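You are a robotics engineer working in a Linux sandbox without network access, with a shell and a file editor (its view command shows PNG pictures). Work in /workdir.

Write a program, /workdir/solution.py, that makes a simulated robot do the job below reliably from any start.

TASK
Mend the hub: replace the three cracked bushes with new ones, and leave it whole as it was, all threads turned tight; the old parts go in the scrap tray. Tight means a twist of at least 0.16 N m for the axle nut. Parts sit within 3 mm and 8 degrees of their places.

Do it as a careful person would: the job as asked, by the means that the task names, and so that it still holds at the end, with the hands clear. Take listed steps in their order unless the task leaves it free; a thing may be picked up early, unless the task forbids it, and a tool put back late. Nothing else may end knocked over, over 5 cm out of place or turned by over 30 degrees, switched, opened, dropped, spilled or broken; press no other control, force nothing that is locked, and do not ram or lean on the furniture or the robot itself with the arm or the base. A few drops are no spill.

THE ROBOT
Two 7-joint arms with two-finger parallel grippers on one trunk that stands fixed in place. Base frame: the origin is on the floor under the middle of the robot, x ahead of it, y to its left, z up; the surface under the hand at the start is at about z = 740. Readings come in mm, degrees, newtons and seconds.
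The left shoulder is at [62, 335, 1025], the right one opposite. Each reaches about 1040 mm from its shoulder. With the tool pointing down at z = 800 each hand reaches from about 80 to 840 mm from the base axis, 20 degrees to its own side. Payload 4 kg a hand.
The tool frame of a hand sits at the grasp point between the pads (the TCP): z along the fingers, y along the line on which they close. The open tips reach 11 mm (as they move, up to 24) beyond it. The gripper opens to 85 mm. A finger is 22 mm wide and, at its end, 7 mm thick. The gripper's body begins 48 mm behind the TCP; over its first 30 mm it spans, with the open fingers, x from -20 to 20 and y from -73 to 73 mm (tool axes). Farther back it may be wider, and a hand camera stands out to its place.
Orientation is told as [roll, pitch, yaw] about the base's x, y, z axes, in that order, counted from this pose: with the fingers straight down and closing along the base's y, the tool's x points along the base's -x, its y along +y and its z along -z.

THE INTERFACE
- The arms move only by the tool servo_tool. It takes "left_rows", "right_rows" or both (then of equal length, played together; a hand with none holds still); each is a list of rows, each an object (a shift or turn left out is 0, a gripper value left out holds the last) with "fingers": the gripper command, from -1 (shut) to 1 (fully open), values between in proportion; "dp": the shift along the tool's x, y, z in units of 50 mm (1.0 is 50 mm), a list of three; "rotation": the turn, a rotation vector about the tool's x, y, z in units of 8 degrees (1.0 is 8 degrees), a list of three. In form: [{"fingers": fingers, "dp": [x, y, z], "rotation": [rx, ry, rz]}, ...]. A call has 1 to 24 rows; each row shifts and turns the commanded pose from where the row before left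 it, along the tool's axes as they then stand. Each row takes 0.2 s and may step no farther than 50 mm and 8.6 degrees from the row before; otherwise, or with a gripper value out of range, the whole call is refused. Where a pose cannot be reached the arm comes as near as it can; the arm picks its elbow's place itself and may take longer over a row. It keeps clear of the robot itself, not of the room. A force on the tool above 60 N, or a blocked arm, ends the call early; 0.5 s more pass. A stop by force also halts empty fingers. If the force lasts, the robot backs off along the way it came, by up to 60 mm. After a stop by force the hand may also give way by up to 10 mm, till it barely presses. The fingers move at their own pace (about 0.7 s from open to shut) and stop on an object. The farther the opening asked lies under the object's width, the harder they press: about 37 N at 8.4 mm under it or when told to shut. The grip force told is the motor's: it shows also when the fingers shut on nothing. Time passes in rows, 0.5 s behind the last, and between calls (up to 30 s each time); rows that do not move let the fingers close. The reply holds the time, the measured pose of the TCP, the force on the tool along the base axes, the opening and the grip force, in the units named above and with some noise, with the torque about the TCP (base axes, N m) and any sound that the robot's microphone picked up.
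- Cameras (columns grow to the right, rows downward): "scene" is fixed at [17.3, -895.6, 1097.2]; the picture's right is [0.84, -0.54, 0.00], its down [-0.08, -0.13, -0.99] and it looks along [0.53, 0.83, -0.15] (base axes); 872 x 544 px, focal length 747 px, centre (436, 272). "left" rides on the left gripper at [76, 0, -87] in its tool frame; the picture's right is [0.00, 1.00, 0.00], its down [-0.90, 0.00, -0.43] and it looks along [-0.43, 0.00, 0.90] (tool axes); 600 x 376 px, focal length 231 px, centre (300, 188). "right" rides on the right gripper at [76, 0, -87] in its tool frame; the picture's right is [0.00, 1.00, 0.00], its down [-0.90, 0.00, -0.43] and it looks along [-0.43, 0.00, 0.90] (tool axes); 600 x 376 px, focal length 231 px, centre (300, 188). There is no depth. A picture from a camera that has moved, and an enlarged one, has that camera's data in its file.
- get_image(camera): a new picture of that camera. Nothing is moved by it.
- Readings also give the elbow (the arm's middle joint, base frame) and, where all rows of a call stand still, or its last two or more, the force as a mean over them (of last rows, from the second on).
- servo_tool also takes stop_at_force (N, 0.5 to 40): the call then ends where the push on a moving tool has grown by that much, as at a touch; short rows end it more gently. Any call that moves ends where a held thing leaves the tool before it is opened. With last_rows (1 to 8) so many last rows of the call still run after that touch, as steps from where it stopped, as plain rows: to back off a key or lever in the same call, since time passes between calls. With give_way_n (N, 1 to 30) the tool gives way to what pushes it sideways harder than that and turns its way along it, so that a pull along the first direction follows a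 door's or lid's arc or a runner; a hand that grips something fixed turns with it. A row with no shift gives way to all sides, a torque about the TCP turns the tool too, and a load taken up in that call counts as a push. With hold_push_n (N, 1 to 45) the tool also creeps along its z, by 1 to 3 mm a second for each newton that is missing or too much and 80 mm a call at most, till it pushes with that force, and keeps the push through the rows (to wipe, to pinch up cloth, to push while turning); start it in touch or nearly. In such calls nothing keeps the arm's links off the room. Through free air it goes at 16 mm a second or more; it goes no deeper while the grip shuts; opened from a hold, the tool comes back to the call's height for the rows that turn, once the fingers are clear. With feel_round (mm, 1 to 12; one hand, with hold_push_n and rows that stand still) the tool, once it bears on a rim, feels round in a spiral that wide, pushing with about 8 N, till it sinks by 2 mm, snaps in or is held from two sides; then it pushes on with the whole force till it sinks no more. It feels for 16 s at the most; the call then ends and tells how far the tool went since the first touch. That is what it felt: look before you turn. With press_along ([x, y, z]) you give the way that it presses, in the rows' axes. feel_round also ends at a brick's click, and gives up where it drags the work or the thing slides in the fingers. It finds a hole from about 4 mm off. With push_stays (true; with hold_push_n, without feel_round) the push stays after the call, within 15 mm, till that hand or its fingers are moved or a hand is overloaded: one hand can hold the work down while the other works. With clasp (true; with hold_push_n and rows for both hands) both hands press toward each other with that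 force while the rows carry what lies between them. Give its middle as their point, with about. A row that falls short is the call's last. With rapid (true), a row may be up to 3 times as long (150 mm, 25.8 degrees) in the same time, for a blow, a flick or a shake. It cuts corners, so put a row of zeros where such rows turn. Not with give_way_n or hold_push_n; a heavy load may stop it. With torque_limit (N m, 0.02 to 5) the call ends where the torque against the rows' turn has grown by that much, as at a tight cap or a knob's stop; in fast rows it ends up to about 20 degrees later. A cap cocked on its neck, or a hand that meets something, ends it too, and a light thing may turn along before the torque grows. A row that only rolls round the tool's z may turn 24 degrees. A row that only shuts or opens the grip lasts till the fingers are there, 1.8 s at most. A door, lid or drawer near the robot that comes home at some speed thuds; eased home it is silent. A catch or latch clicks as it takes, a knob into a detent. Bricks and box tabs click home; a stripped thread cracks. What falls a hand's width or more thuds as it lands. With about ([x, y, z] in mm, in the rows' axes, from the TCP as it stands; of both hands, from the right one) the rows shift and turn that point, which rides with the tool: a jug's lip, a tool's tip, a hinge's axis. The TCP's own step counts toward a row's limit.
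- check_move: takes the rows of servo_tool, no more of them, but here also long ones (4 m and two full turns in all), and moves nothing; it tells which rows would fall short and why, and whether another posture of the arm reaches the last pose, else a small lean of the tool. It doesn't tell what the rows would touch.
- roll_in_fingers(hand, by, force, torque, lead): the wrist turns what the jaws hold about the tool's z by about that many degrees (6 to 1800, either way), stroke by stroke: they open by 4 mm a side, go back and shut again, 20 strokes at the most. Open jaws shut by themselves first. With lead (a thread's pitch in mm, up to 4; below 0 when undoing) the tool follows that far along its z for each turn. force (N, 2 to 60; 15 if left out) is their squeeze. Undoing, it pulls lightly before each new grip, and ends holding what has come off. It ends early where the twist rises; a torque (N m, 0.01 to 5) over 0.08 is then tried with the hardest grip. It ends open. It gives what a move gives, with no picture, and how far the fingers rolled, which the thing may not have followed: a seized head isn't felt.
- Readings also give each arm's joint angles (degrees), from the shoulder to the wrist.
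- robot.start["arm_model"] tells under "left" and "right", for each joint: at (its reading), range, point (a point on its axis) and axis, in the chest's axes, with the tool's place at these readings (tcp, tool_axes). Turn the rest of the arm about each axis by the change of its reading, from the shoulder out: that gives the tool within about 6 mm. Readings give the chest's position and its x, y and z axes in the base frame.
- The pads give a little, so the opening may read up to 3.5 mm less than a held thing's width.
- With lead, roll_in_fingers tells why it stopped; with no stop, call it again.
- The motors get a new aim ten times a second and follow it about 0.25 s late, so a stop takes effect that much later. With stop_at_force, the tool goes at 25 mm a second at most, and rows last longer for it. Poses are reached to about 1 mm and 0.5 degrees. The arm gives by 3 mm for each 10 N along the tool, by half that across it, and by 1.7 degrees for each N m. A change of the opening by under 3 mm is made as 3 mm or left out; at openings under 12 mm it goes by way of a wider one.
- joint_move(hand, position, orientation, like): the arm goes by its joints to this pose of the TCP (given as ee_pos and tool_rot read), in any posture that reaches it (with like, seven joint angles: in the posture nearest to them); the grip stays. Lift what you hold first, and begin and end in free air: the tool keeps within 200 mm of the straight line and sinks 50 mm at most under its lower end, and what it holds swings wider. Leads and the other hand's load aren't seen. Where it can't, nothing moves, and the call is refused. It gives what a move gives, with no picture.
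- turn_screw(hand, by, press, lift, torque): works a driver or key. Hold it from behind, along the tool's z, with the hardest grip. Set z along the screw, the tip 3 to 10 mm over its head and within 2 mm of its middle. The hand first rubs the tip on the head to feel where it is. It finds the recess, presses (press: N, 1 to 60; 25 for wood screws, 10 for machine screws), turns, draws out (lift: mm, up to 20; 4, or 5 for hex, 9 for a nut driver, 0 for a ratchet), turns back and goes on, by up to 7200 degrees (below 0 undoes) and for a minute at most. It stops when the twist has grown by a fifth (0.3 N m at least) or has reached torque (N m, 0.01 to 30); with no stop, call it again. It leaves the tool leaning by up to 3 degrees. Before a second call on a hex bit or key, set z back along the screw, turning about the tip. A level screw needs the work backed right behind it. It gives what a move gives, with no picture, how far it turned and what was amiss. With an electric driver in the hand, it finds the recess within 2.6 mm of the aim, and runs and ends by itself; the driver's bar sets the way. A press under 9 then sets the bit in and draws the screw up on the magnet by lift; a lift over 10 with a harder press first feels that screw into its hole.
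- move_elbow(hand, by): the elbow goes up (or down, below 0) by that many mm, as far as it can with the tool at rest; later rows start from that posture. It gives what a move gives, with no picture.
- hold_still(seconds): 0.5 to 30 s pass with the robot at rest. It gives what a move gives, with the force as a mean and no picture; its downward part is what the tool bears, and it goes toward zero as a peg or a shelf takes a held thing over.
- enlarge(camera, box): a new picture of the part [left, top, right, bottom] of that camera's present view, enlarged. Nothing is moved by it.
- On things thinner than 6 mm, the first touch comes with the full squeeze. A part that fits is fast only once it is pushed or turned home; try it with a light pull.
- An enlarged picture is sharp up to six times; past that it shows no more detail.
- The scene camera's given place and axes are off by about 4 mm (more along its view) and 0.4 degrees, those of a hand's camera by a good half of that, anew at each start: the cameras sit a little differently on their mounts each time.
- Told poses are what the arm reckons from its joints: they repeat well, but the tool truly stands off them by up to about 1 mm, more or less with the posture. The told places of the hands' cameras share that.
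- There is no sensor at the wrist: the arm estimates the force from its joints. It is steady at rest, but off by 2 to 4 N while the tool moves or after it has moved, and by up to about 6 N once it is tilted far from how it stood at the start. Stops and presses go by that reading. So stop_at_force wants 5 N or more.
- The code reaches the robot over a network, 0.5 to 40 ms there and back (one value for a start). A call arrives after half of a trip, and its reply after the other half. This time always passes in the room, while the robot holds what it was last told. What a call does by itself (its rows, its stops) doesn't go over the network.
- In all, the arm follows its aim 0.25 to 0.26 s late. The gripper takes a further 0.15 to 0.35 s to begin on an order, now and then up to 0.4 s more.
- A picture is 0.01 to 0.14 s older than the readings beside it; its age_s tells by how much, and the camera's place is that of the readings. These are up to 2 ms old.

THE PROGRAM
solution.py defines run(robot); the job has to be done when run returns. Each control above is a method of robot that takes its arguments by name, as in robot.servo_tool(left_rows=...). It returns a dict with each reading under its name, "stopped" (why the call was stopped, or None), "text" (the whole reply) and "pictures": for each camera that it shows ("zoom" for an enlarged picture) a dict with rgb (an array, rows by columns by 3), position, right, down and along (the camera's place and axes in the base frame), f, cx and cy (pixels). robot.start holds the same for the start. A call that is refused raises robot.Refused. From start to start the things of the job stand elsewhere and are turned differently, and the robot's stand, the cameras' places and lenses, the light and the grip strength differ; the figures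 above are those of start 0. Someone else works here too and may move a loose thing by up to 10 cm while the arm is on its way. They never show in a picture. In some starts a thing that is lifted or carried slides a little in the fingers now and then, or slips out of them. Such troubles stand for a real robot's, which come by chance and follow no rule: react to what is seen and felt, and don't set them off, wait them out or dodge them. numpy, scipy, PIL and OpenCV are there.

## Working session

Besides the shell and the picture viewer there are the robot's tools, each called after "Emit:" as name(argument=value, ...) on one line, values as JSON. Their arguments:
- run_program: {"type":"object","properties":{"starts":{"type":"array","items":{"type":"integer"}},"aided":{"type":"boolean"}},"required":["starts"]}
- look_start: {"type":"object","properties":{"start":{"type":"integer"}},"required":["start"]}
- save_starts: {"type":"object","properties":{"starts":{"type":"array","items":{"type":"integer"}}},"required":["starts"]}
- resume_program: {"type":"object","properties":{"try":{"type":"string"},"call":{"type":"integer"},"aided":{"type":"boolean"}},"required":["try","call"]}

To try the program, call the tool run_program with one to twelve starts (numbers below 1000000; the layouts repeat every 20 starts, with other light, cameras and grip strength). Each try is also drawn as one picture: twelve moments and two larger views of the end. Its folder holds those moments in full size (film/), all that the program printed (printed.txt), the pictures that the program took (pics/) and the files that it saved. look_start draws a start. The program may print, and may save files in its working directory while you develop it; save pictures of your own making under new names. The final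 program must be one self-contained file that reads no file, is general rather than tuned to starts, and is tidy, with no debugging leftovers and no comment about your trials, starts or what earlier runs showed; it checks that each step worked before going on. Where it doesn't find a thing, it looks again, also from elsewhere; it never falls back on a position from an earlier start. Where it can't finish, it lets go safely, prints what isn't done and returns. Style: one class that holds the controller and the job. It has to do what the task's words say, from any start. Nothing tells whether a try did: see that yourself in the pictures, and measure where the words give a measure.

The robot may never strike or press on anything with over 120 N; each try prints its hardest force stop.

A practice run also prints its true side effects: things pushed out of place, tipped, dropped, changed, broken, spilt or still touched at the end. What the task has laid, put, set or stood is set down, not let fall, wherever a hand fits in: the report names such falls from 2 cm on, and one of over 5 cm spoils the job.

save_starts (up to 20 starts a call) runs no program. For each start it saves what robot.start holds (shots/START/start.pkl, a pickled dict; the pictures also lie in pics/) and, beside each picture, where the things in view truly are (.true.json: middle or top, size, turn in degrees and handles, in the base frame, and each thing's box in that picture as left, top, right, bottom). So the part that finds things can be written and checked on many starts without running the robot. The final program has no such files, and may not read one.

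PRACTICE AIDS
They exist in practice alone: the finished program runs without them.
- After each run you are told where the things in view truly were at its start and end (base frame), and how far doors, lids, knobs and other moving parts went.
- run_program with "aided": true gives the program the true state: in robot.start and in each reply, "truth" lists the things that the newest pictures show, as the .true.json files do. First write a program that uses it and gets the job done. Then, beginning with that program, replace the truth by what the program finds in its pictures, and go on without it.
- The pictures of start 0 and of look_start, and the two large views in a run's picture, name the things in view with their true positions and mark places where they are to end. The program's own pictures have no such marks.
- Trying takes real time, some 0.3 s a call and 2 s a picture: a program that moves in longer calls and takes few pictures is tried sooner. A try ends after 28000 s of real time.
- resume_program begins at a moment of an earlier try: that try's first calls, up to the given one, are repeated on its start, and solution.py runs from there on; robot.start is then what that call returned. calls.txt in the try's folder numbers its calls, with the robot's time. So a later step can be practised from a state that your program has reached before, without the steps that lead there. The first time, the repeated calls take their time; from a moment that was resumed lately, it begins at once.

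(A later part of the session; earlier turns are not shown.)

```bash
cd /workdir; ls; ls dev; wc -l dev/job.py; cat dev/cfg.py; cat dev/mk.sh; cat dev/ed.py
```

```text
__pycache__
dev
pics
runs
shots
solution.py
start0
v
__pycache__
base.py
cfg.py
dbg.py
ed.py
eng.py
job.py
kin.py
lay.py
log.sh
meas.py
mk.sh
mont.py
ov.py
show.sh
t1.py
t2.py
t3.py
t4.py
tail.py
vis0.py
888 dev/job.py
CFG.update(resume='/workdir/runs/016_start15/state3.pkl')
#!/bin/bash
cd /workdir; cat dev/job.py dev/$1 > solution.py; python3 -m py_compile solution.py && wc -l solution.py
"""usage: from ed import *; rep(old,new); method(name,text); save()"""
import re
P='/workdir/dev/job.py'; S=[open(P).read()]
def rep(a,b,n=1):
    assert S[0].count(a)==n,(S[0].count(a),a); S[0]=S[0].replace(a,b)
def method(name,text,indent='    '):
    m=re.search(r'^'+indent+r'def '+name+r'\(.*?(?=^'+indent+r'(def |# )|^\S|\Z)',S[0],re.S|re.M) if indent else re.search(r'^def '+name+r'\(.*?(?=^\S|\Z)',S[0],re.S|re.M)
    assert m,name
    S[0]=S[0][:m.start()]+(text.strip('\n')+('\n\n' if indent else '\n\n\n') if text else '')+S[0][m.end():]
def func(name,text): method(name,text,'')
def save(): open(P,'w').write(S[0].rstrip('\n')+'\n')
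```

```bash
cd /workdir; sed -n 1,330p dev/job.py
```

```text
"""Mends the rear hub: takes it apart, changes its three cracked bushes and builds it up again.

The right hand does the work. Its camera finds the parts by fitting edge models to enlarged pictures.
Lengths are in mm and angles in degrees. A pose of the hand is [x, y, z, yaw, lean]; a lean above 0
raises the hand's camera. A thing has a place (its middle) and a turn (its axes as columns).
"""
from collections import namedtuple
from types import SimpleNamespace

import cv2
import numpy as np
from scipy.optimize import minimize
from scipy.spatial.transform import Rotation

X, Y, Z = LEVEL = np.eye(3)
UP = np.array([0, 0, 1.0, 0, 0])

TABLE_TOP, BOARD_TOP, TRAY_FLOOR, PLATE_TOP, HUB_TOP, AXLE_TOP = 740, 752, 756, 764, 826, 904
SEAT_HEIGHT = {"bush": 825, "carrier": 844, "collar": 876, "washer": 886, "nut": 893.75}
POCKET_CIRCLE = 41
THREAD_PITCH, THREAD_START = 1.75, 904
NUT_TORQUE = 0.4

WRIST_LENGTH, WRIST_RANGE = 309, (340, 722)
HOVER = 35

Shape = namedtuple("Shape", "name radius height edges walls symmetry width depth", defaults=((), 0, 0, 0))


# Geometry

def turned(axis, degrees):
    return Rotation.from_rotvec(np.multiply(axis, degrees), degrees=True).as_matrix()


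def rotation_vector(turn):
    return Rotation.from_matrix(turn).as_rotvec(degrees=True)


def heading(vector):
    return np.degrees(np.arctan2(vector[1], vector[0]))


def wrapped(angle, period=360):
    return (angle + period / 2) % period - period / 2


def tilt(turn):
    return np.degrees(np.arccos(np.clip(turn[2, 2], -1, 1)))


def apart(a, b):
    """The distance of places as seen from above."""
    return np.linalg.norm(np.asarray(a)[..., :2] - np.asarray(b)[..., :2], axis=-1)


def grid(*axes):
    return np.stack(np.meshgrid(*axes), -1).reshape(-1, len(axes)).astype(float)


def around(radii, count, phase=0.0):
    """Points at equal angles round the origin, at the radii taken in turn."""
    angle = np.radians(phase + np.arange(count) * 360 / count)
    return np.resize(radii, count)[:, None] * np.c_[np.cos(angle), np.sin(angle)]


def tool_turn(pose):
    return turned(Z, pose[3]) @ turned(Y, pose[4]) @ np.diag([-1, 1, -1])


def prism(thing, top, at=(0, 0), half=(0, 0), radius=0):
    """An upright obstacle whose outline is a rounded rectangle in the thing's axes."""
    return [*(thing.place + thing.turn @ (*at, 0))[:2], np.radians(heading(thing.turn[:, 0])), *half, radius, top]


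def gaps(points, prisms):
    """The sideways distance of each point from each prism, below 0 inside it."""
    x, y, angle, half_x, half_y, radius, _ = prisms.T
    dx, dy = points[:, :1] - x, points[:, 1:2] - y
    u = np.abs(dx * np.cos(angle) + dy * np.sin(angle)) - half_x
    v = np.abs(dy * np.cos(angle) - dx * np.sin(angle)) - half_y
    return np.hypot(np.maximum(u, 0), np.maximum(v, 0)) + np.minimum(np.maximum(u, v), 0) - radius


def tip_reach(opening):
    """How far the fingertips stand beyond the TCP."""
    return np.interp(opening, (17, 28, 44, 60, 85), (24.2, 23.6, 22, 19, 11))


def hand_points(opening):
    """Points on the edges and lower faces of the boxes that enclose the hand, in tool axes."""
    y = opening / 2
    boxes = [(-20, 20, -min(y + 42, 73), min(y + 42, 73), -78, -44), (-42, 42, -42, 42, -200, -74),
             (40, 100, -23, 23, -180, -67), (-60, -37, -19, 19, -112, -67)]
    for side in (1, -1):
        boxes += [(-11, 11, side * y, side * (y + 13), -12, tip_reach(opening)),
                  (-19, 19, side * y, side * (y + 26), -48, -10)]
    points = []
    for box in np.reshape(boxes, (-1, 3, 2)):
        block = grid(*(np.linspace(a, b, int(abs(b - a) / 8) + 2) for a, b in box))
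        faces = (block[:, :, None] == box).any(2)
        points.append(block[(faces.sum(1) > 1) | (block[:, 2] == box[2, 1])])
    return np.concatenate(points)


# Edge models of the parts

def edge_rows(points, tangents, top, side):
    """Edge samples: the point, its tangent and the normals of the faces from which it can be seen."""
    outward = np.cross(tangents, Z)
    flat = np.broadcast_to(Z * top, points.shape)
    return np.stack([points, tangents, flat if top else outward, outward if side else flat], 1)


def ring(radius, z, top=1, side=False, at=(0, 0)):
    outward = np.pad(around(1, int(np.clip(3 * radius, 16, 64)), 3), ((0, 0), (0, 1)))
    return edge_rows(radius * outward + (*at, z), np.cross(Z, outward), top, side)


def polygon(corners, z, count, side=False):
    starts = np.array([(*corner, z) for corner in corners], float)
    sides = np.roll(starts, -1, 0) - starts
    shares = np.arange(1, count + 1) / (count + 1)
    points = (starts[:, None] + shares[:, None] * sides[:, None]).reshape(-1, 3)
    return edge_rows(points, np.repeat(sides / np.linalg.norm(sides, axis=1)[:, None], count, 0), 1, side)


def rectangle(x, y, z, count):
    return polygon([(x, y), (-x, y), (-x, -y), (x, -y)], z, count)


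def both_ends(*rings):
    return [ring(radius, end * z, end, side) for radius, z, side in rings for end in (1, -1)]


def model(name, radius, height, edges, **more):
    return Shape(name, radius, height, np.concatenate(edges).astype(np.float32), **more)


BUSH = model("bush", 14, 26, both_ends((14, 11.6, True), (12.6, 13, False), (7.5, 13, False), (5.4, 12, False)),
             walls=[(14, -11, 11)], width=28, depth=10.5)
COLLAR = model("collar", 11, 16, both_ends((11, 7.8, True), (7.4, 8, False), (6.4, 7, False)),
               walls=[(11, -7, 7)], width=22, depth=12)
WASHER = model("washer", 15, 4, both_ends((14.9, 1.8, True), (7.2, 2, False)), width=30, depth=6)
NUT = model("nut", 12, 11.5, [polygon(around(10.97, 6), 5.75, 5, True), ring(6.3, 5.75), ring(6.3, -5.75, -1),
                              ring(12, -3.8, 0, True), ring(12, -5.5, -1, True)], symmetry=60, width=19, depth=8)
CARRIER = model("carrier", 74, 48, [ring(21, 24), ring(29.8, 3.7), ring(22.3, 4.8, 0, True),
                                    *[ring(7.7, 3.2, at=at) for at in around(55.7, 4)],
                                    *[ring(7, 9, at=at) for at in around(40.8, 4, 45)],
                                    polygon(around((75, 66.7), 72), 3.2, 1)], symmetry=90, width=44, depth=15)
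TRAY = model("tray", 82, 30, [rectangle(65, 50, 15, 12), rectangle(62, 47, 15, 12)], symmetry=180)
BOARD = model("board", 322, 12, [rectangle(160, 280, 6, 30)], symmetry=180)


def extent(shape, turn, sign):
    """How far a turned part reaches above (1) or below (-1) its middle."""
    upright = abs(turn[2, 2])
    return sign * (shape.height / 2 * upright + shape.radius * np.sqrt(max(1 - upright ** 2, 0)))


def rests(shape):
    """The turns in which a part can come to rest."""
    standing = [turned(Z, yaw) for yaw in range(0, shape.symmetry or 1, 15)]
    if shape is NUT:
        return standing + [turn @ turned(X, 180) for turn in standing] + [turned(Z, yaw) @ turned(Y, 83) for yaw in range(0, 360, 20)]
    return standing + [turned(Z, yaw) @ turned(Y, 90) for yaw in range(0, 180, 15) if shape.walls]


# Vision

def project(picture, points):
    rays = np.asarray(points, float) - picture["position"]
    scale = picture["f"] / np.maximum(rays @ picture["along"], 1.0)
    return np.stack([picture["cx"] + scale * (rays @ picture["right"]), picture["cy"] + scale * (rays @ picture["down"])], -1)


def sample(picture, image, points):
    """The image's values at the places where the picture shows these points."""
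    pixels = (project(picture, points) - 0.5).astype(np.float32)
    return np.concatenate([cv2.remap(image, part[None], None, cv2.INTER_LINEAR)[0]
                           for part in np.array_split(pixels, len(pixels) // 30000 + 1)])


def edge_field(picture, blur):
    """The picture's thin edges with their doubled direction, spread over so many pixels."""
    fields = picture.setdefault("fields", {})
    if not fields:
        light = cv2.GaussianBlur(np.log(picture["rgb"].astype(np.float32) + 25), (0, 0), 0.9)
        dx, dy = (cv2.Sobel(light, -1, *order) / 8 for order in ((1, 0), (0, 1)))
        thin = cv2.Canny(*((d * 1e4).astype(np.int16) for d in (dx, dy)), 60, 100, L2gradient=True) > 0
        doubled = ((dx + 1j * dy) ** 2).mean(2)
        doubled *= thin / (np.abs(doubled) + 0.012 ** 2)
        fields[0] = np.dstack([doubled.real, doubled.imag]).astype(np.float32)
    if blur not in fields:
        fields[blur] = cv2.GaussianBlur(fields[0], (0, 0), blur) * (2.5 * blur)
    return fields[blur]


def match(picture, shape, places, turns, blur):
    """How well the shape's visible edges lie on the picture's edges, up to about 1, for each of many poses."""
    camera = np.array([picture[k] for k in ("right", "down", "along")], np.float32)
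    turns = (camera @ np.reshape(turns, (-1, 3, 3))).astype(np.float32)
    places = ((np.reshape(places, (-1, 3)) - picture["position"]) @ camera.T).astype(np.float32)[:, None]
    points, tangents, *normals = (shape.edges[:, k] @ turns.transpose(0, 2, 1) for k in range(4))
    points = points + places
    tangents = np.broadcast_to(tangents, points.shape)
    seen = np.minimum(*((normal * points).sum(2) for normal in normals)) < -0.1 * points[..., 2]
    axis = turns[:, None, :, 2]
    for radius, low, high in shape.walls:
        across = np.cross(axis, places)
        across *= radius / (np.linalg.norm(across, axis=2, keepdims=True) + 1e-6)
        line = places + axis * np.linspace(low, high, len(shape.edges) // 30, dtype=np.float32)[:, None]
        outline = np.concatenate([line + across, line - across], 1)
        points = np.concatenate([points, outline], 1)
        tangents = np.concatenate([tangents, np.broadcast_to(axis, outline.shape)], 1)
        seen = np.concatenate([seen, np.ones(outline.shape[:2], bool)], 1)
    u, v = (points[..., k] / np.maximum(points[..., 2], 1) for k in (0, 1))
    du, dv = tangents[..., 0] - u * tangents[..., 2], tangents[..., 1] - v * tangents[..., 2]
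    field = cv2.remap(edge_field(picture, blur), u * float(picture["f"]) + float(picture["cx"] - 0.5),
                      v * float(picture["f"]) + float(picture["cy"] - 0.5), cv2.INTER_LINEAR)
    agreement = (field[..., 0] * (dv * dv - du * du) - field[..., 1] * 2 * du * dv) / (du * du + dv * dv + 1e-6)
    return (np.tanh(agreement) * seen).sum(1) / np.maximum(seen.sum(1), 1) / np.tanh(1)


def fit(picture, shape, place, turn, shifts=(), turns=(), pivot=None):
    """The best place and turn near the given ones, and its score. Shifts and turns are vectors as long as the search is wide."""
    pivot = place if pivot is None else pivot
    moves = np.array([(*shift, 0, 0, 0) for shift in shifts] + [(0, 0, 0, *spin) for spin in np.radians(turns)])
    points = place + shape.edges[:, 0] @ turn.T
    nudged = [points + 0.01 * (move[:3] + np.cross(move[3:], points - pivot)) for move in moves]
    pixels = 100 * np.linalg.norm(project(picture, nudged) - project(picture, points), axis=2).max(1)

    def poses(steps):
        move = np.reshape(steps / pixels, (-1, len(moves))) @ moves
        spin = Rotation.from_rotvec(move[:, 3:]).as_matrix()
        return pivot + move[:, :3] + spin @ (place - pivot), spin @ turn

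    blur = 1.5
    while np.prod(2 * np.ceil(pixels / (1.5 * blur)) + 1) > 6000:
        blur *= 1.25
    trials = grid(*(np.linspace(-p, p, 2 * int(np.ceil(p / (1.5 * blur))) + 1) for p in pixels))
    steps = trials[np.argmax(match(picture, shape, *poses(trials), blur))]
    while True:
        simplex = steps + blur * np.vstack([np.zeros(len(steps)), np.eye(len(steps))])
        best = minimize(lambda s: -match(picture, shape, *poses(s), blur)[0], steps, method="Nelder-Mead",
                        options={"initial_simplex": simplex, "xatol": 0.05 * blur, "fatol": 1e-3})
        steps = best.x
        if blur <= 1.5:
            return poses(steps)[0][0], poses(steps)[1][0], -best.fun
        blur = max(1.5, blur / 2.25)


def spot(picture, shape, supports, count):
    """The best few fits of a part that rests on any of these points, as (place, turn, score)."""
    size = int(2 * shape.radius * picture["f"] / np.linalg.norm(supports.mean(0) - picture["position"]))
    edginess = cv2.blur(np.linalg.norm(edge_field(picture, 0), axis=2), (size, size)) * size
    supports = supports[sample(picture, edginess, supports + Z * shape.height / 2) > 1.2]
    if not len(supports):
        return []
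    sparse, turns = shape._replace(edges=shape.edges[::3]), rests(shape)
    scores = np.array([match(picture, sparse, supports - Z * extent(shape, turn, -1), turn, 2.2) for turn in turns])
    found = []
    for _ in range(count):
        best = supports[scores.max(0).argmax()]
        near = apart(supports, best) < 0.8 * shape.radius
        fits = []
        for k in np.argsort(-(scores * near).max(1))[:3]:
            place = supports[(scores[k] * near).argmax()] - Z * extent(shape, turns[k], -1)
            fits.append(fit(picture, shape, place, turns[k], [2 * X, 2 * Y], [8 * Z] if shape.symmetry or k else []))
        found.append(max(fits, key=lambda f: f[2]))
        scores[:, near] = 0
    return found


def rustiness(picture, place, turn):
    """How much redder than blue the rubber at the near end of a bush looks."""
    end = 12 * np.sign((picture["position"] - place) @ turn[:, 2])
    red, _, blue = np.median(sample(picture, picture["rgb"], place + ring(10.3, end)[:, 0] @ turn.T), 0)
    return (red - blue) / (red + blue + 40)


class HubRepair:
    def __init__(self, robot):
        self.robot = robot
        self.reading = robot.start
        self.shoulders = {hand: np.add(robot.start["chest position"], robot.start["arm_model"][hand]["point"][0] * (X + Y))
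                          for hand in ("left", "right")}
        tcp, turn = self.tool()
        camera = robot.start["pictures"]["right"]
        self.lens = {k: camera[k] for k in ("f", "cx", "cy")}
        self.mount = {k: turn.T @ (camera[k] - tcp * (k == "position")) for k in ("position", "right", "down", "along")}
        self.mount_error = np.zeros(3)
        self.aim = self.commanded = None
        self.opening = self.reading["right_width"]
        self.board = self.hub = self.tray = self.held = None
        self.parts, self.pockets = [], []

    # The arm

    def tool(self):
        """The measured place and turn of the TCP."""
        turn = Rotation.from_euler("xyz", self.reading["right_tool_rot"], degrees=True).as_matrix()
        return np.array(self.reading["right_ee_pos"], float), turn @ np.diag([-1, 1, -1])

    def bearing(self, place):
        return heading(place[:2] - self.shoulders["right"][:2])

    def take_stock(self):
        """Go on from the pose at which the hand really stands."""
        tcp, turn = self.commanded = self.tool()
        middle = self.bearing(tcp) - 180
        yaw = middle + wrapped(heading(turn[:, 1]) - 90 - middle)
        self.aim = np.array([*tcp, yaw, np.degrees(np.arctan2(turn[2, 0], -turn[2, 2]))])

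    def unfold(self, hand, place, yaw):
        """Bring an arm to a pose by its joints, with the elbow up and in line with the hand."""
        side = 1 if hand == "right" else -1
        bearing = heading(np.subtract(place, self.shoulders[hand]))
        posture = [side * bearing, 25, 0, 90, 0, 65, wrapped(180 + side * (yaw - bearing))]
        self.reading = self.robot.joint_move(hand=hand, position=np.array(place, float).tolist(),
                                             orientation=[0, 0, wrapped(float(yaw))], like=np.array(posture).tolist())
        self.take_stock()

    def play(self, rows, **limits):
        """Play rows; True if one of the limits ended them. Any other stop, or a lost part, is an error."""
        self.reading = self.robot.servo_tool(right_rows=rows, **limits)
        stopped = self.reading["stopped"] or ""
        if self.held and ("left the tool" in stopped or self.reading["right_width"] < self.held.shape.width - 4):
            lost, self.held = self.held, None
            self.take_stock()
```

```bash
cd /workdir; sed -n 330,640p dev/job.py
```

```text
            self.take_stock()
            raise RuntimeError(f"the {lost.name} left the fingers")
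        if any("out of reach" in key for key in self.reading) or stopped and "asked" not in stopped:
            self.take_stock()
            raise RuntimeError(stopped or "the arm fell short")
        return bool(stopped)

    def move(self, *poses, step=35, opening=None, **limits):
        """Go through the poses in straight lines; True if a touch ended the move."""
        askew = np.linalg.norm(rotation_vector(self.commanded[1].T @ tool_turn(self.aim)))
        way = [self.aim] if askew > 1.4 else []
        for start, end in zip((self.aim, *poses), poses):
            count = max(np.linalg.norm((end - start)[:3]) / step, np.abs(end - start)[3:].sum() / 7, 1)
            way += list(np.linspace(start, end, int(np.ceil(count - 1e-6)) + 1)[1:])
        fingers = {} if opening is None or opening == self.opening else {"fingers": float(opening / 42.5 - 1)}
        self.opening = opening or self.opening
        for stretch in np.array_split(way, (len(way) + 23) // 24):
            rows = []
            for self.aim in stretch:
                tcp, turn = self.commanded
                self.commanded = self.aim[:3], tool_turn(self.aim)
                rows.append({"dp": (turn.T @ (self.aim[:3] - tcp) / 50).tolist(),
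                             "rotation": (rotation_vector(turn.T @ self.commanded[1]) / 8).tolist(), **fingers})
            if self.play(rows, **limits):
                self.aim[2] = self.commanded[0][2] = self.tool()[0][2]
                return True
        return False

    def settle(self, *poses, **more):
        """A move in free air, after which the measured pose corrects the reckoning of the commanded one."""
        self.move(*poses, **more)
        (tcp, turn), (told_tcp, told_turn) = self.commanded, self.tool()
        self.commanded = (tcp + told_tcp) / 2, turn @ turned(rotation_vector(turn.T @ told_turn), 0.5)

    def grip(self, opening):
        self.opening = opening
        self.play([{"fingers": float(opening / 42.5 - 1)}])

    def roll(self, by, first=(), **limits):
        """Turn the upright hand about its axis, after some first rows; True if the twist ended the turn."""
        count = int(abs(by) / 23.5) + 1
        if self.play([*first, *[{"rotation": [0, 0, float(-by / count / 8)]}] * count], **limits):
            self.take_stock()
            return True
        self.aim = self.aim + (0, 0, 0, by, 0)
        self.commanded = self.commanded[0], self.commanded[1] @ turned(Z, -by)
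        return False

    def picture(self, place=None, reach=None):
        """A picture of the hand's camera: whole, or enlarged to show what is within reach of a place."""
        tcp, turn = self.tool()
        if place is None:
            picture = self.robot.get_image(camera="right")["pictures"]["right"]
        else:
            camera = {**self.lens, **{k: turn @ v + tcp * (k == "position") for k, v in self.mount.items()}}
            size = 2 * np.array([camera["cx"], camera["cy"]])
            depth = max((place - camera["position"]) @ camera["along"], 50)
            part = size * np.clip(reach * camera["f"] / depth / camera["cy"], 1 / 6, 1)
            corner = np.clip(project(camera, place) - part / 2, 0, size - part)
            box = np.round([*corner, *(corner + part)]).astype(int).tolist()
            picture = self.robot.enlarge(camera="right", box=box)["pictures"]["zoom"]
        return {**picture, "position": picture["position"] + turn @ self.mount_error}

    # Room for the hand

    def fixtures(self):
        """The surfaces on which a part can lie."""
        surfaces = [prism(self.board, BOARD_TOP, half=(160, 280)), prism(self.hub, PLATE_TOP, half=(75, 75)),
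                    prism(self.hub, HUB_TOP, radius=71)]
        if self.tray.place is not None:
            surfaces.append(prism(self.tray, TRAY_FLOOR, half=(63, 48)))
        return surfaces

    def obstacles(self, skip=None):
        """All that the hand has to stay out of; behind the board leans a card, and beside it stands a basket."""
        prisms = self.fixtures() + [prism(self.hub, AXLE_TOP, radius=7), prism(self.hub, 760, (-140, -13), (27, 11)),
                                    prism(self.board, 845, (80, 485), (240, 150)), prism(self.board, 880, (80, 525), (240, 150))]
        prisms += [prism(self.board, TABLE_TOP + 1.8 * (d + 5), (320 + d, 0), (150, 330)) for d in range(0, 150, 10)]
        if self.tray.place is not None:
            for side in (1, -1):
                prisms += [prism(self.tray, 783, (63.5 * side, 0), (1.5, 50)), prism(self.tray, 783, (0, 48.5 * side), (65, 1.5))]
        for part in self.parts:
            if part.place is None or part is skip or part is self.held:
                continue
            if part.shape is CARRIER:
                prisms += [prism(part, part.place[2] + 8, radius=75), prism(part, part.place[2] + 24, radius=22)]
            else:
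                radius = part.shape.radius * (1 + 0.4 * np.sin(np.radians(tilt(part.turn))))
                prisms.append(prism(part, part.place[2] + extent(part.shape, part.turn, 1), radius=radius))
        return np.array(prisms)

    def outline(self, opening):
        """Points of the hand and of what it holds, in tool axes."""
        if not self.held:
            return hand_points(opening)
        offset, turn = self.held.hold
        shape = self.held.shape
        rims = np.concatenate([ring(shape.radius, z)[:, 0] for z in np.linspace(-0.5, 0.5, 3) * shape.height])
        return np.vstack([hand_points(opening), offset + rims @ turn.T])

    def reaches(self, pose):
        bearing = self.bearing(pose[:3])
        wrist = pose[:3] - WRIST_LENGTH * tool_turn(pose)[:, 2] - self.shoulders["right"]
        spans = np.linalg.norm([wrist, wrist + 2 * HOVER * Z], axis=1)
        return bearing - 340 <= pose[3] <= bearing - 20 and WRIST_RANGE[0] < spans.min() and spans.max() < WRIST_RANGE[1]

    def roomiest(self, poses, opening, target=None):
        """Of these poses one that the arm reaches with room to spare, little lean and a free view of the target."""
        prisms, outline, enough = self.obstacles(target), self.outline(opening), 12

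        def room(points):
            tall = prisms[prisms[:, 6] > points[:, 2].min()]
            return np.where(points[:, 2:] < tall[:, 6], gaps(points, tall), enough).min(initial=enough)

        def cost(pose):
            return 0.25 * abs(pose[4] - usual_lean) + 0.005 * abs(pose[3] - self.aim[3])

        usual_lean, best, best_rating = poses[0][4], None, -np.inf
        for pose in sorted(filter(self.reaches, poses), key=cost):
            if enough - cost(pose) <= best_rating:
                break
            turn = tool_turn(pose)
            spare = room(pose[:3] + outline @ turn.T)
            rating = spare - cost(pose)
            if target:
                camera = pose[:3] + turn @ self.mount["position"] + HOVER * Z
                rating -= 4 * (room(np.linspace(camera, target.place + Z * target.shape.height / 2, 25)[:-4]) < 3)
            if spare > 0 and rating > best_rating:
                best, best_rating = pose, rating
        return best

    def travel(self, goal, opening=None):
        """Go to a pose by the lowest arch that clears everything, loose things out of their known places included."""
        change = np.abs(goal - self.aim)
        if change.max() < 0.1 and opening in (None, self.opening):
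            return
        if apart(goal, self.aim) < 12 and change[3:].sum() < 10:
            return self.settle(goal, opening=opening)
        way = np.linspace(self.aim, goal, int(max(apart(goal, self.aim) / 28, change[3:].sum() / 6.5)) + 2)
        prisms, outline = self.obstacles(), self.outline(max(opening or 0, self.reading["right_width"]))
        for k, pose in enumerate(way):
            points = pose[:3] + outline @ tool_turn(pose).T
            ground = np.where(gaps(points, prisms) < 20, prisms[:, 6], BOARD_TOP + 32).max(1)
            way[k, 2] += max((ground + 12 - points[:, 2]).max(), 0)
        for _ in range(len(way) ** 2):
            way[1:-1, 2] = np.maximum(way[1:-1, 2], (way[:-2, 2] + way[2:, 2]) / 2)
        if way[0, 2] > self.aim[2] + 3:
            self.move(way[0], opening=opening)
        self.settle(*way[1:], opening=opening)
        if way[-1, 2] > goal[2]:
            self.settle(goal)

    # Finding things

    def overlook(self, shift=0, yaw=-180):
        """Hold the camera high over the hub, or to one side of it."""
        middle = self.hub.place if self.hub else np.array([540, -100, 0])
        pose = np.array([0, 0, 0, yaw, 13.0])
        pose[:3] = (middle[0], middle[1] + shift, 1170) - tool_turn(pose) @ self.mount["position"]
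        (self.travel if self.hub else self.settle)(pose, opening=None if self.held else 85)

    def find_hub(self):
        for shift in (0, 120, -120):
            self.overlook(shift)
            picture = self.picture()
            place, turn, score = fit(picture, BOARD, np.array([500, -100, BOARD_TOP - 6.0]), LEVEL, [180 * X, 230 * Y], [15 * Z])
            supports = place + grid(np.arange(-100, 101, 3), np.arange(-220, 221, 3), [74]) @ turn.T
            sightings = spot(picture, CARRIER, supports, 1)
            if score > 0.5 and sightings and sightings[0][2] > 0.33:
                self.board = SimpleNamespace(place=place, turn=turn)
                self.hub = SimpleNamespace(place=sightings[0][0], turn=turn)
                return sightings[0][1]
        raise RuntimeError("the hub is not to be seen")

    def find_tray(self):
        for shift in (0, 150, -150):
            self.overlook(shift)
            picture = self.picture()
            points = self.board.place + grid(np.arange(-240, 161, 4), np.arange(-380, 341, 4), [24]) @ self.board.turn.T
            red, green, blue = sample(picture, picture["rgb"], points).T.astype(float)
            points = points[(red > 2.2 * green) & (red > 2 * blue) & (np.abs(points - self.hub.place)[:, :2].max(1) > 90)]
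            if len(points) > 200:
                guess = np.array([*np.median(points, 0)[:2], BOARD_TOP + TRAY.height / 2])
                place, turn, score = fit(picture, TRAY, guess, LEVEL, [30 * X, 30 * Y], [90 * Z])
                if score > 0.7:
                    self.tray.place, self.tray.turn = place, turn
                    return
        raise RuntimeError("the scrap tray is not to be seen")

    def sightings(self, thing, shift=0, yaw=-180):
        """Where one viewpoint shows things of this kind besides the known ones, as (place, turn, score), the best first."""
        self.overlook(shift, yaw)
        shape, surfaces, prisms, found = thing.shape, np.array(self.fixtures()), self.obstacles(thing), []
        for cell in self.board.place + grid((-92, 92), (-265, 0, 265), [6]) @ self.board.turn.T:
            supports = cell + grid(np.arange(-93, 95, 2.5), np.arange(-133, 135, 2.5), [0]) @ self.board.turn.T
            supports[:, 2] = np.where(gaps(supports, surfaces) < 0, surfaces[:, 6], TABLE_TOP).max(1)
            blocked = (gaps(supports, prisms) < 5) & (prisms[:, 6] > supports[:, 2:])
            picture = self.picture(cell, 105 + shape.radius)
            found += [s for s in spot(picture, shape, supports[~blocked.any(1)], 6) if self.right_kind(thing, picture, *s[:2])]
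        found.sort(key=lambda sighting: -sighting[2])
        return [s for k, s in enumerate(found) if all(apart(s[0], better[0]) > 20 for better in found[:k])]

    def right_kind(self, thing, picture, place, turn):
        return thing.shape is not BUSH or (rustiness(picture, place, turn) > 0.15) == thing.cracked

    def look_at(self, thing, reach=10):
        """Measure a thing from close by; False if it is not within reach of where it is thought to be."""
        shape = thing.shape
        picture = self.picture(thing.place, 1.2 * shape.radius + reach)
        spin = [(30 if shape is NUT else 10) * Z] if shape.symmetry or 45 < tilt(thing.turn) < 135 else []
        shifts = [X, Y, reach * Z] if self.captive(thing) else [reach * X, reach * Y]
        place, turn, score = fit(picture, shape, thing.place, thing.turn, shifts, spin)
        if score < 0.5 or not self.right_kind(thing, picture, place, turn):
            return False
        thing.place, thing.turn = place, turn
        return True

    def hover_over(self, thing):
        """Stand over a thing, ready to grasp it, and see whether it is there."""
        pose = self.grasp_pose(thing)
        if pose is None:
            return False
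        self.travel(pose + HOVER * UP, opening=thing.shape.width + 12)
        return self.look_at(thing)

    def locate(self, thing):
        if thing.place is not None and self.hover_over(thing):
            return
        for shift, yaw in ((0, -180), (170, -180), (-170, -180), (0, -90), (0, -270)):
            thing.place = None
            for thing.place, thing.turn, score in self.sightings(thing, shift, yaw)[:3]:
                if score > 0.5 and self.hover_over(thing):
                    return
        thing.place = None
        raise RuntimeError(f"the {thing.name} is not to be found")

    def calibrate(self):
        """See the nut from three sides: what turns with the hand in these measures is the camera's mounting error."""
        pose = np.array([*self.hub.place[:2], AXLE_TOP + 45, self.bearing(self.hub.place) - 300, 0])
        self.travel(pose, opening=50)
        self.nut.place = self.seat(NUT)
        equations, measures = [], []
        for by in (0, 120, 120):
            self.roll(by)
            picture = self.picture(self.nut.place, 24)
            place, turn, _ = fit(picture, NUT, self.nut.place, self.nut.turn, [10 * X, 10 * Y], [30 * Z])
            ray = (place - picture["position"]) / np.linalg.norm(place - picture["position"])
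            place, self.nut.turn, score = fit(picture, NUT, place, turn, [X, Y, 7 * ray], [2 * Z])
            if score < 0.5:
                raise RuntimeError("the nut is not to be seen on the axle")
            equations.append(np.c_[X, Y, -self.tool()[1]])
            measures.append(place - SEAT_HEIGHT["nut"] * Z)
        solution = np.linalg.lstsq(np.vstack(equations), np.concatenate(measures), rcond=None)[0]
        if np.abs(np.vstack(equations) @ solution - np.concatenate(measures)).max() > 1.2:
            raise RuntimeError("the views of the nut disagree")
        self.hub.place[:2] = solution[:2]
        self.mount_error += solution[2:]
        for part in (self.carrier, self.collar, self.washer, self.nut):
            part.place = self.seat(part.shape)

    def seat(self, shape, offset=(0, 0)):
        return np.array([*(self.hub.place[:2] + offset), SEAT_HEIGHT[shape.name]])

    # Handling

    def grasp_pose(self, thing):
        """A pose from which to grip a thing, or None. What is not upright is taken leaning, so that it can be stood up."""
        shape, axis = thing.shape, thing.turn[:, 2]
        lying = 45 < tilt(thing.turn) < 135
        if lying:
            yaws = heading(-axis) + np.arange(-720, 361, 360 if shape is NUT else 180)
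            leans = (-30, -35, -20, -10, 0, 15, 30)
        else:
            yaws = (heading(thing.turn[:, 1]) - 90 if shape.symmetry else self.aim[3]) + np.arange(-720, 361, shape.symmetry or 15)
            leans = (-30,) if shape is NUT and axis[2] < 0 else (0, 8, -8, 16, -16, 28, -28)
        poses = []
        for lean, yaw in grid(leans, yaws):
            pose = np.array([0, 0, 0, yaw, lean])
            turn = tool_turn(pose)
            if lying:
                contact, beyond = thing.place + turned(Z, yaw) @ X * -0.15 * shape.height, 4.5
            else:
                depth = min(shape.depth * (1 + (abs(lean) > 20)), shape.height + 2.5 * self.captive(thing) - 0.5)
                contact = thing.place + Z * (shape.height - depth) / 2
                beyond = (depth / 2 - 11 * abs(turn[2, 0])) / -turn[2, 2]
            pose[:3] = contact + turn[:, 2] * (beyond - tip_reach(shape.width))
            poses.append(pose)
        return self.roomiest(poses, shape.width + 12, thing)

    def captive(self, thing):
        """Whether a thing is on the axle or in a pocket, where it can only move up and down."""
        return thing.place[2] > HUB_TOP - 5 and apart([self.hub.place, *self.pockets], thing.place).min() < 4

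    def pick_up(self, thing):
        if self.held is thing:
            return
        self.locate(thing)
        pose, width = self.grasp_pose(thing), thing.shape.width
        if pose is None:
            raise RuntimeError(f"there is no room to grasp the {thing.name}")
        self.travel(pose + HOVER * UP)
        if self.move(pose + 6 * UP, step=5, stop_at_force=8):
            raise RuntimeError(f"the fingers met something over the {thing.name}")
        self.move(pose, step=2, stop_at_force=6)
        self.grip(0)
        if abs(self.reading["right_width"] - width) > 3.5:
            self.grip(width + 12)
            raise RuntimeError(f"the fingers missed the {thing.name}")
        self.take(thing)
        self.move(self.aim + HOVER * UP, step=20)
```

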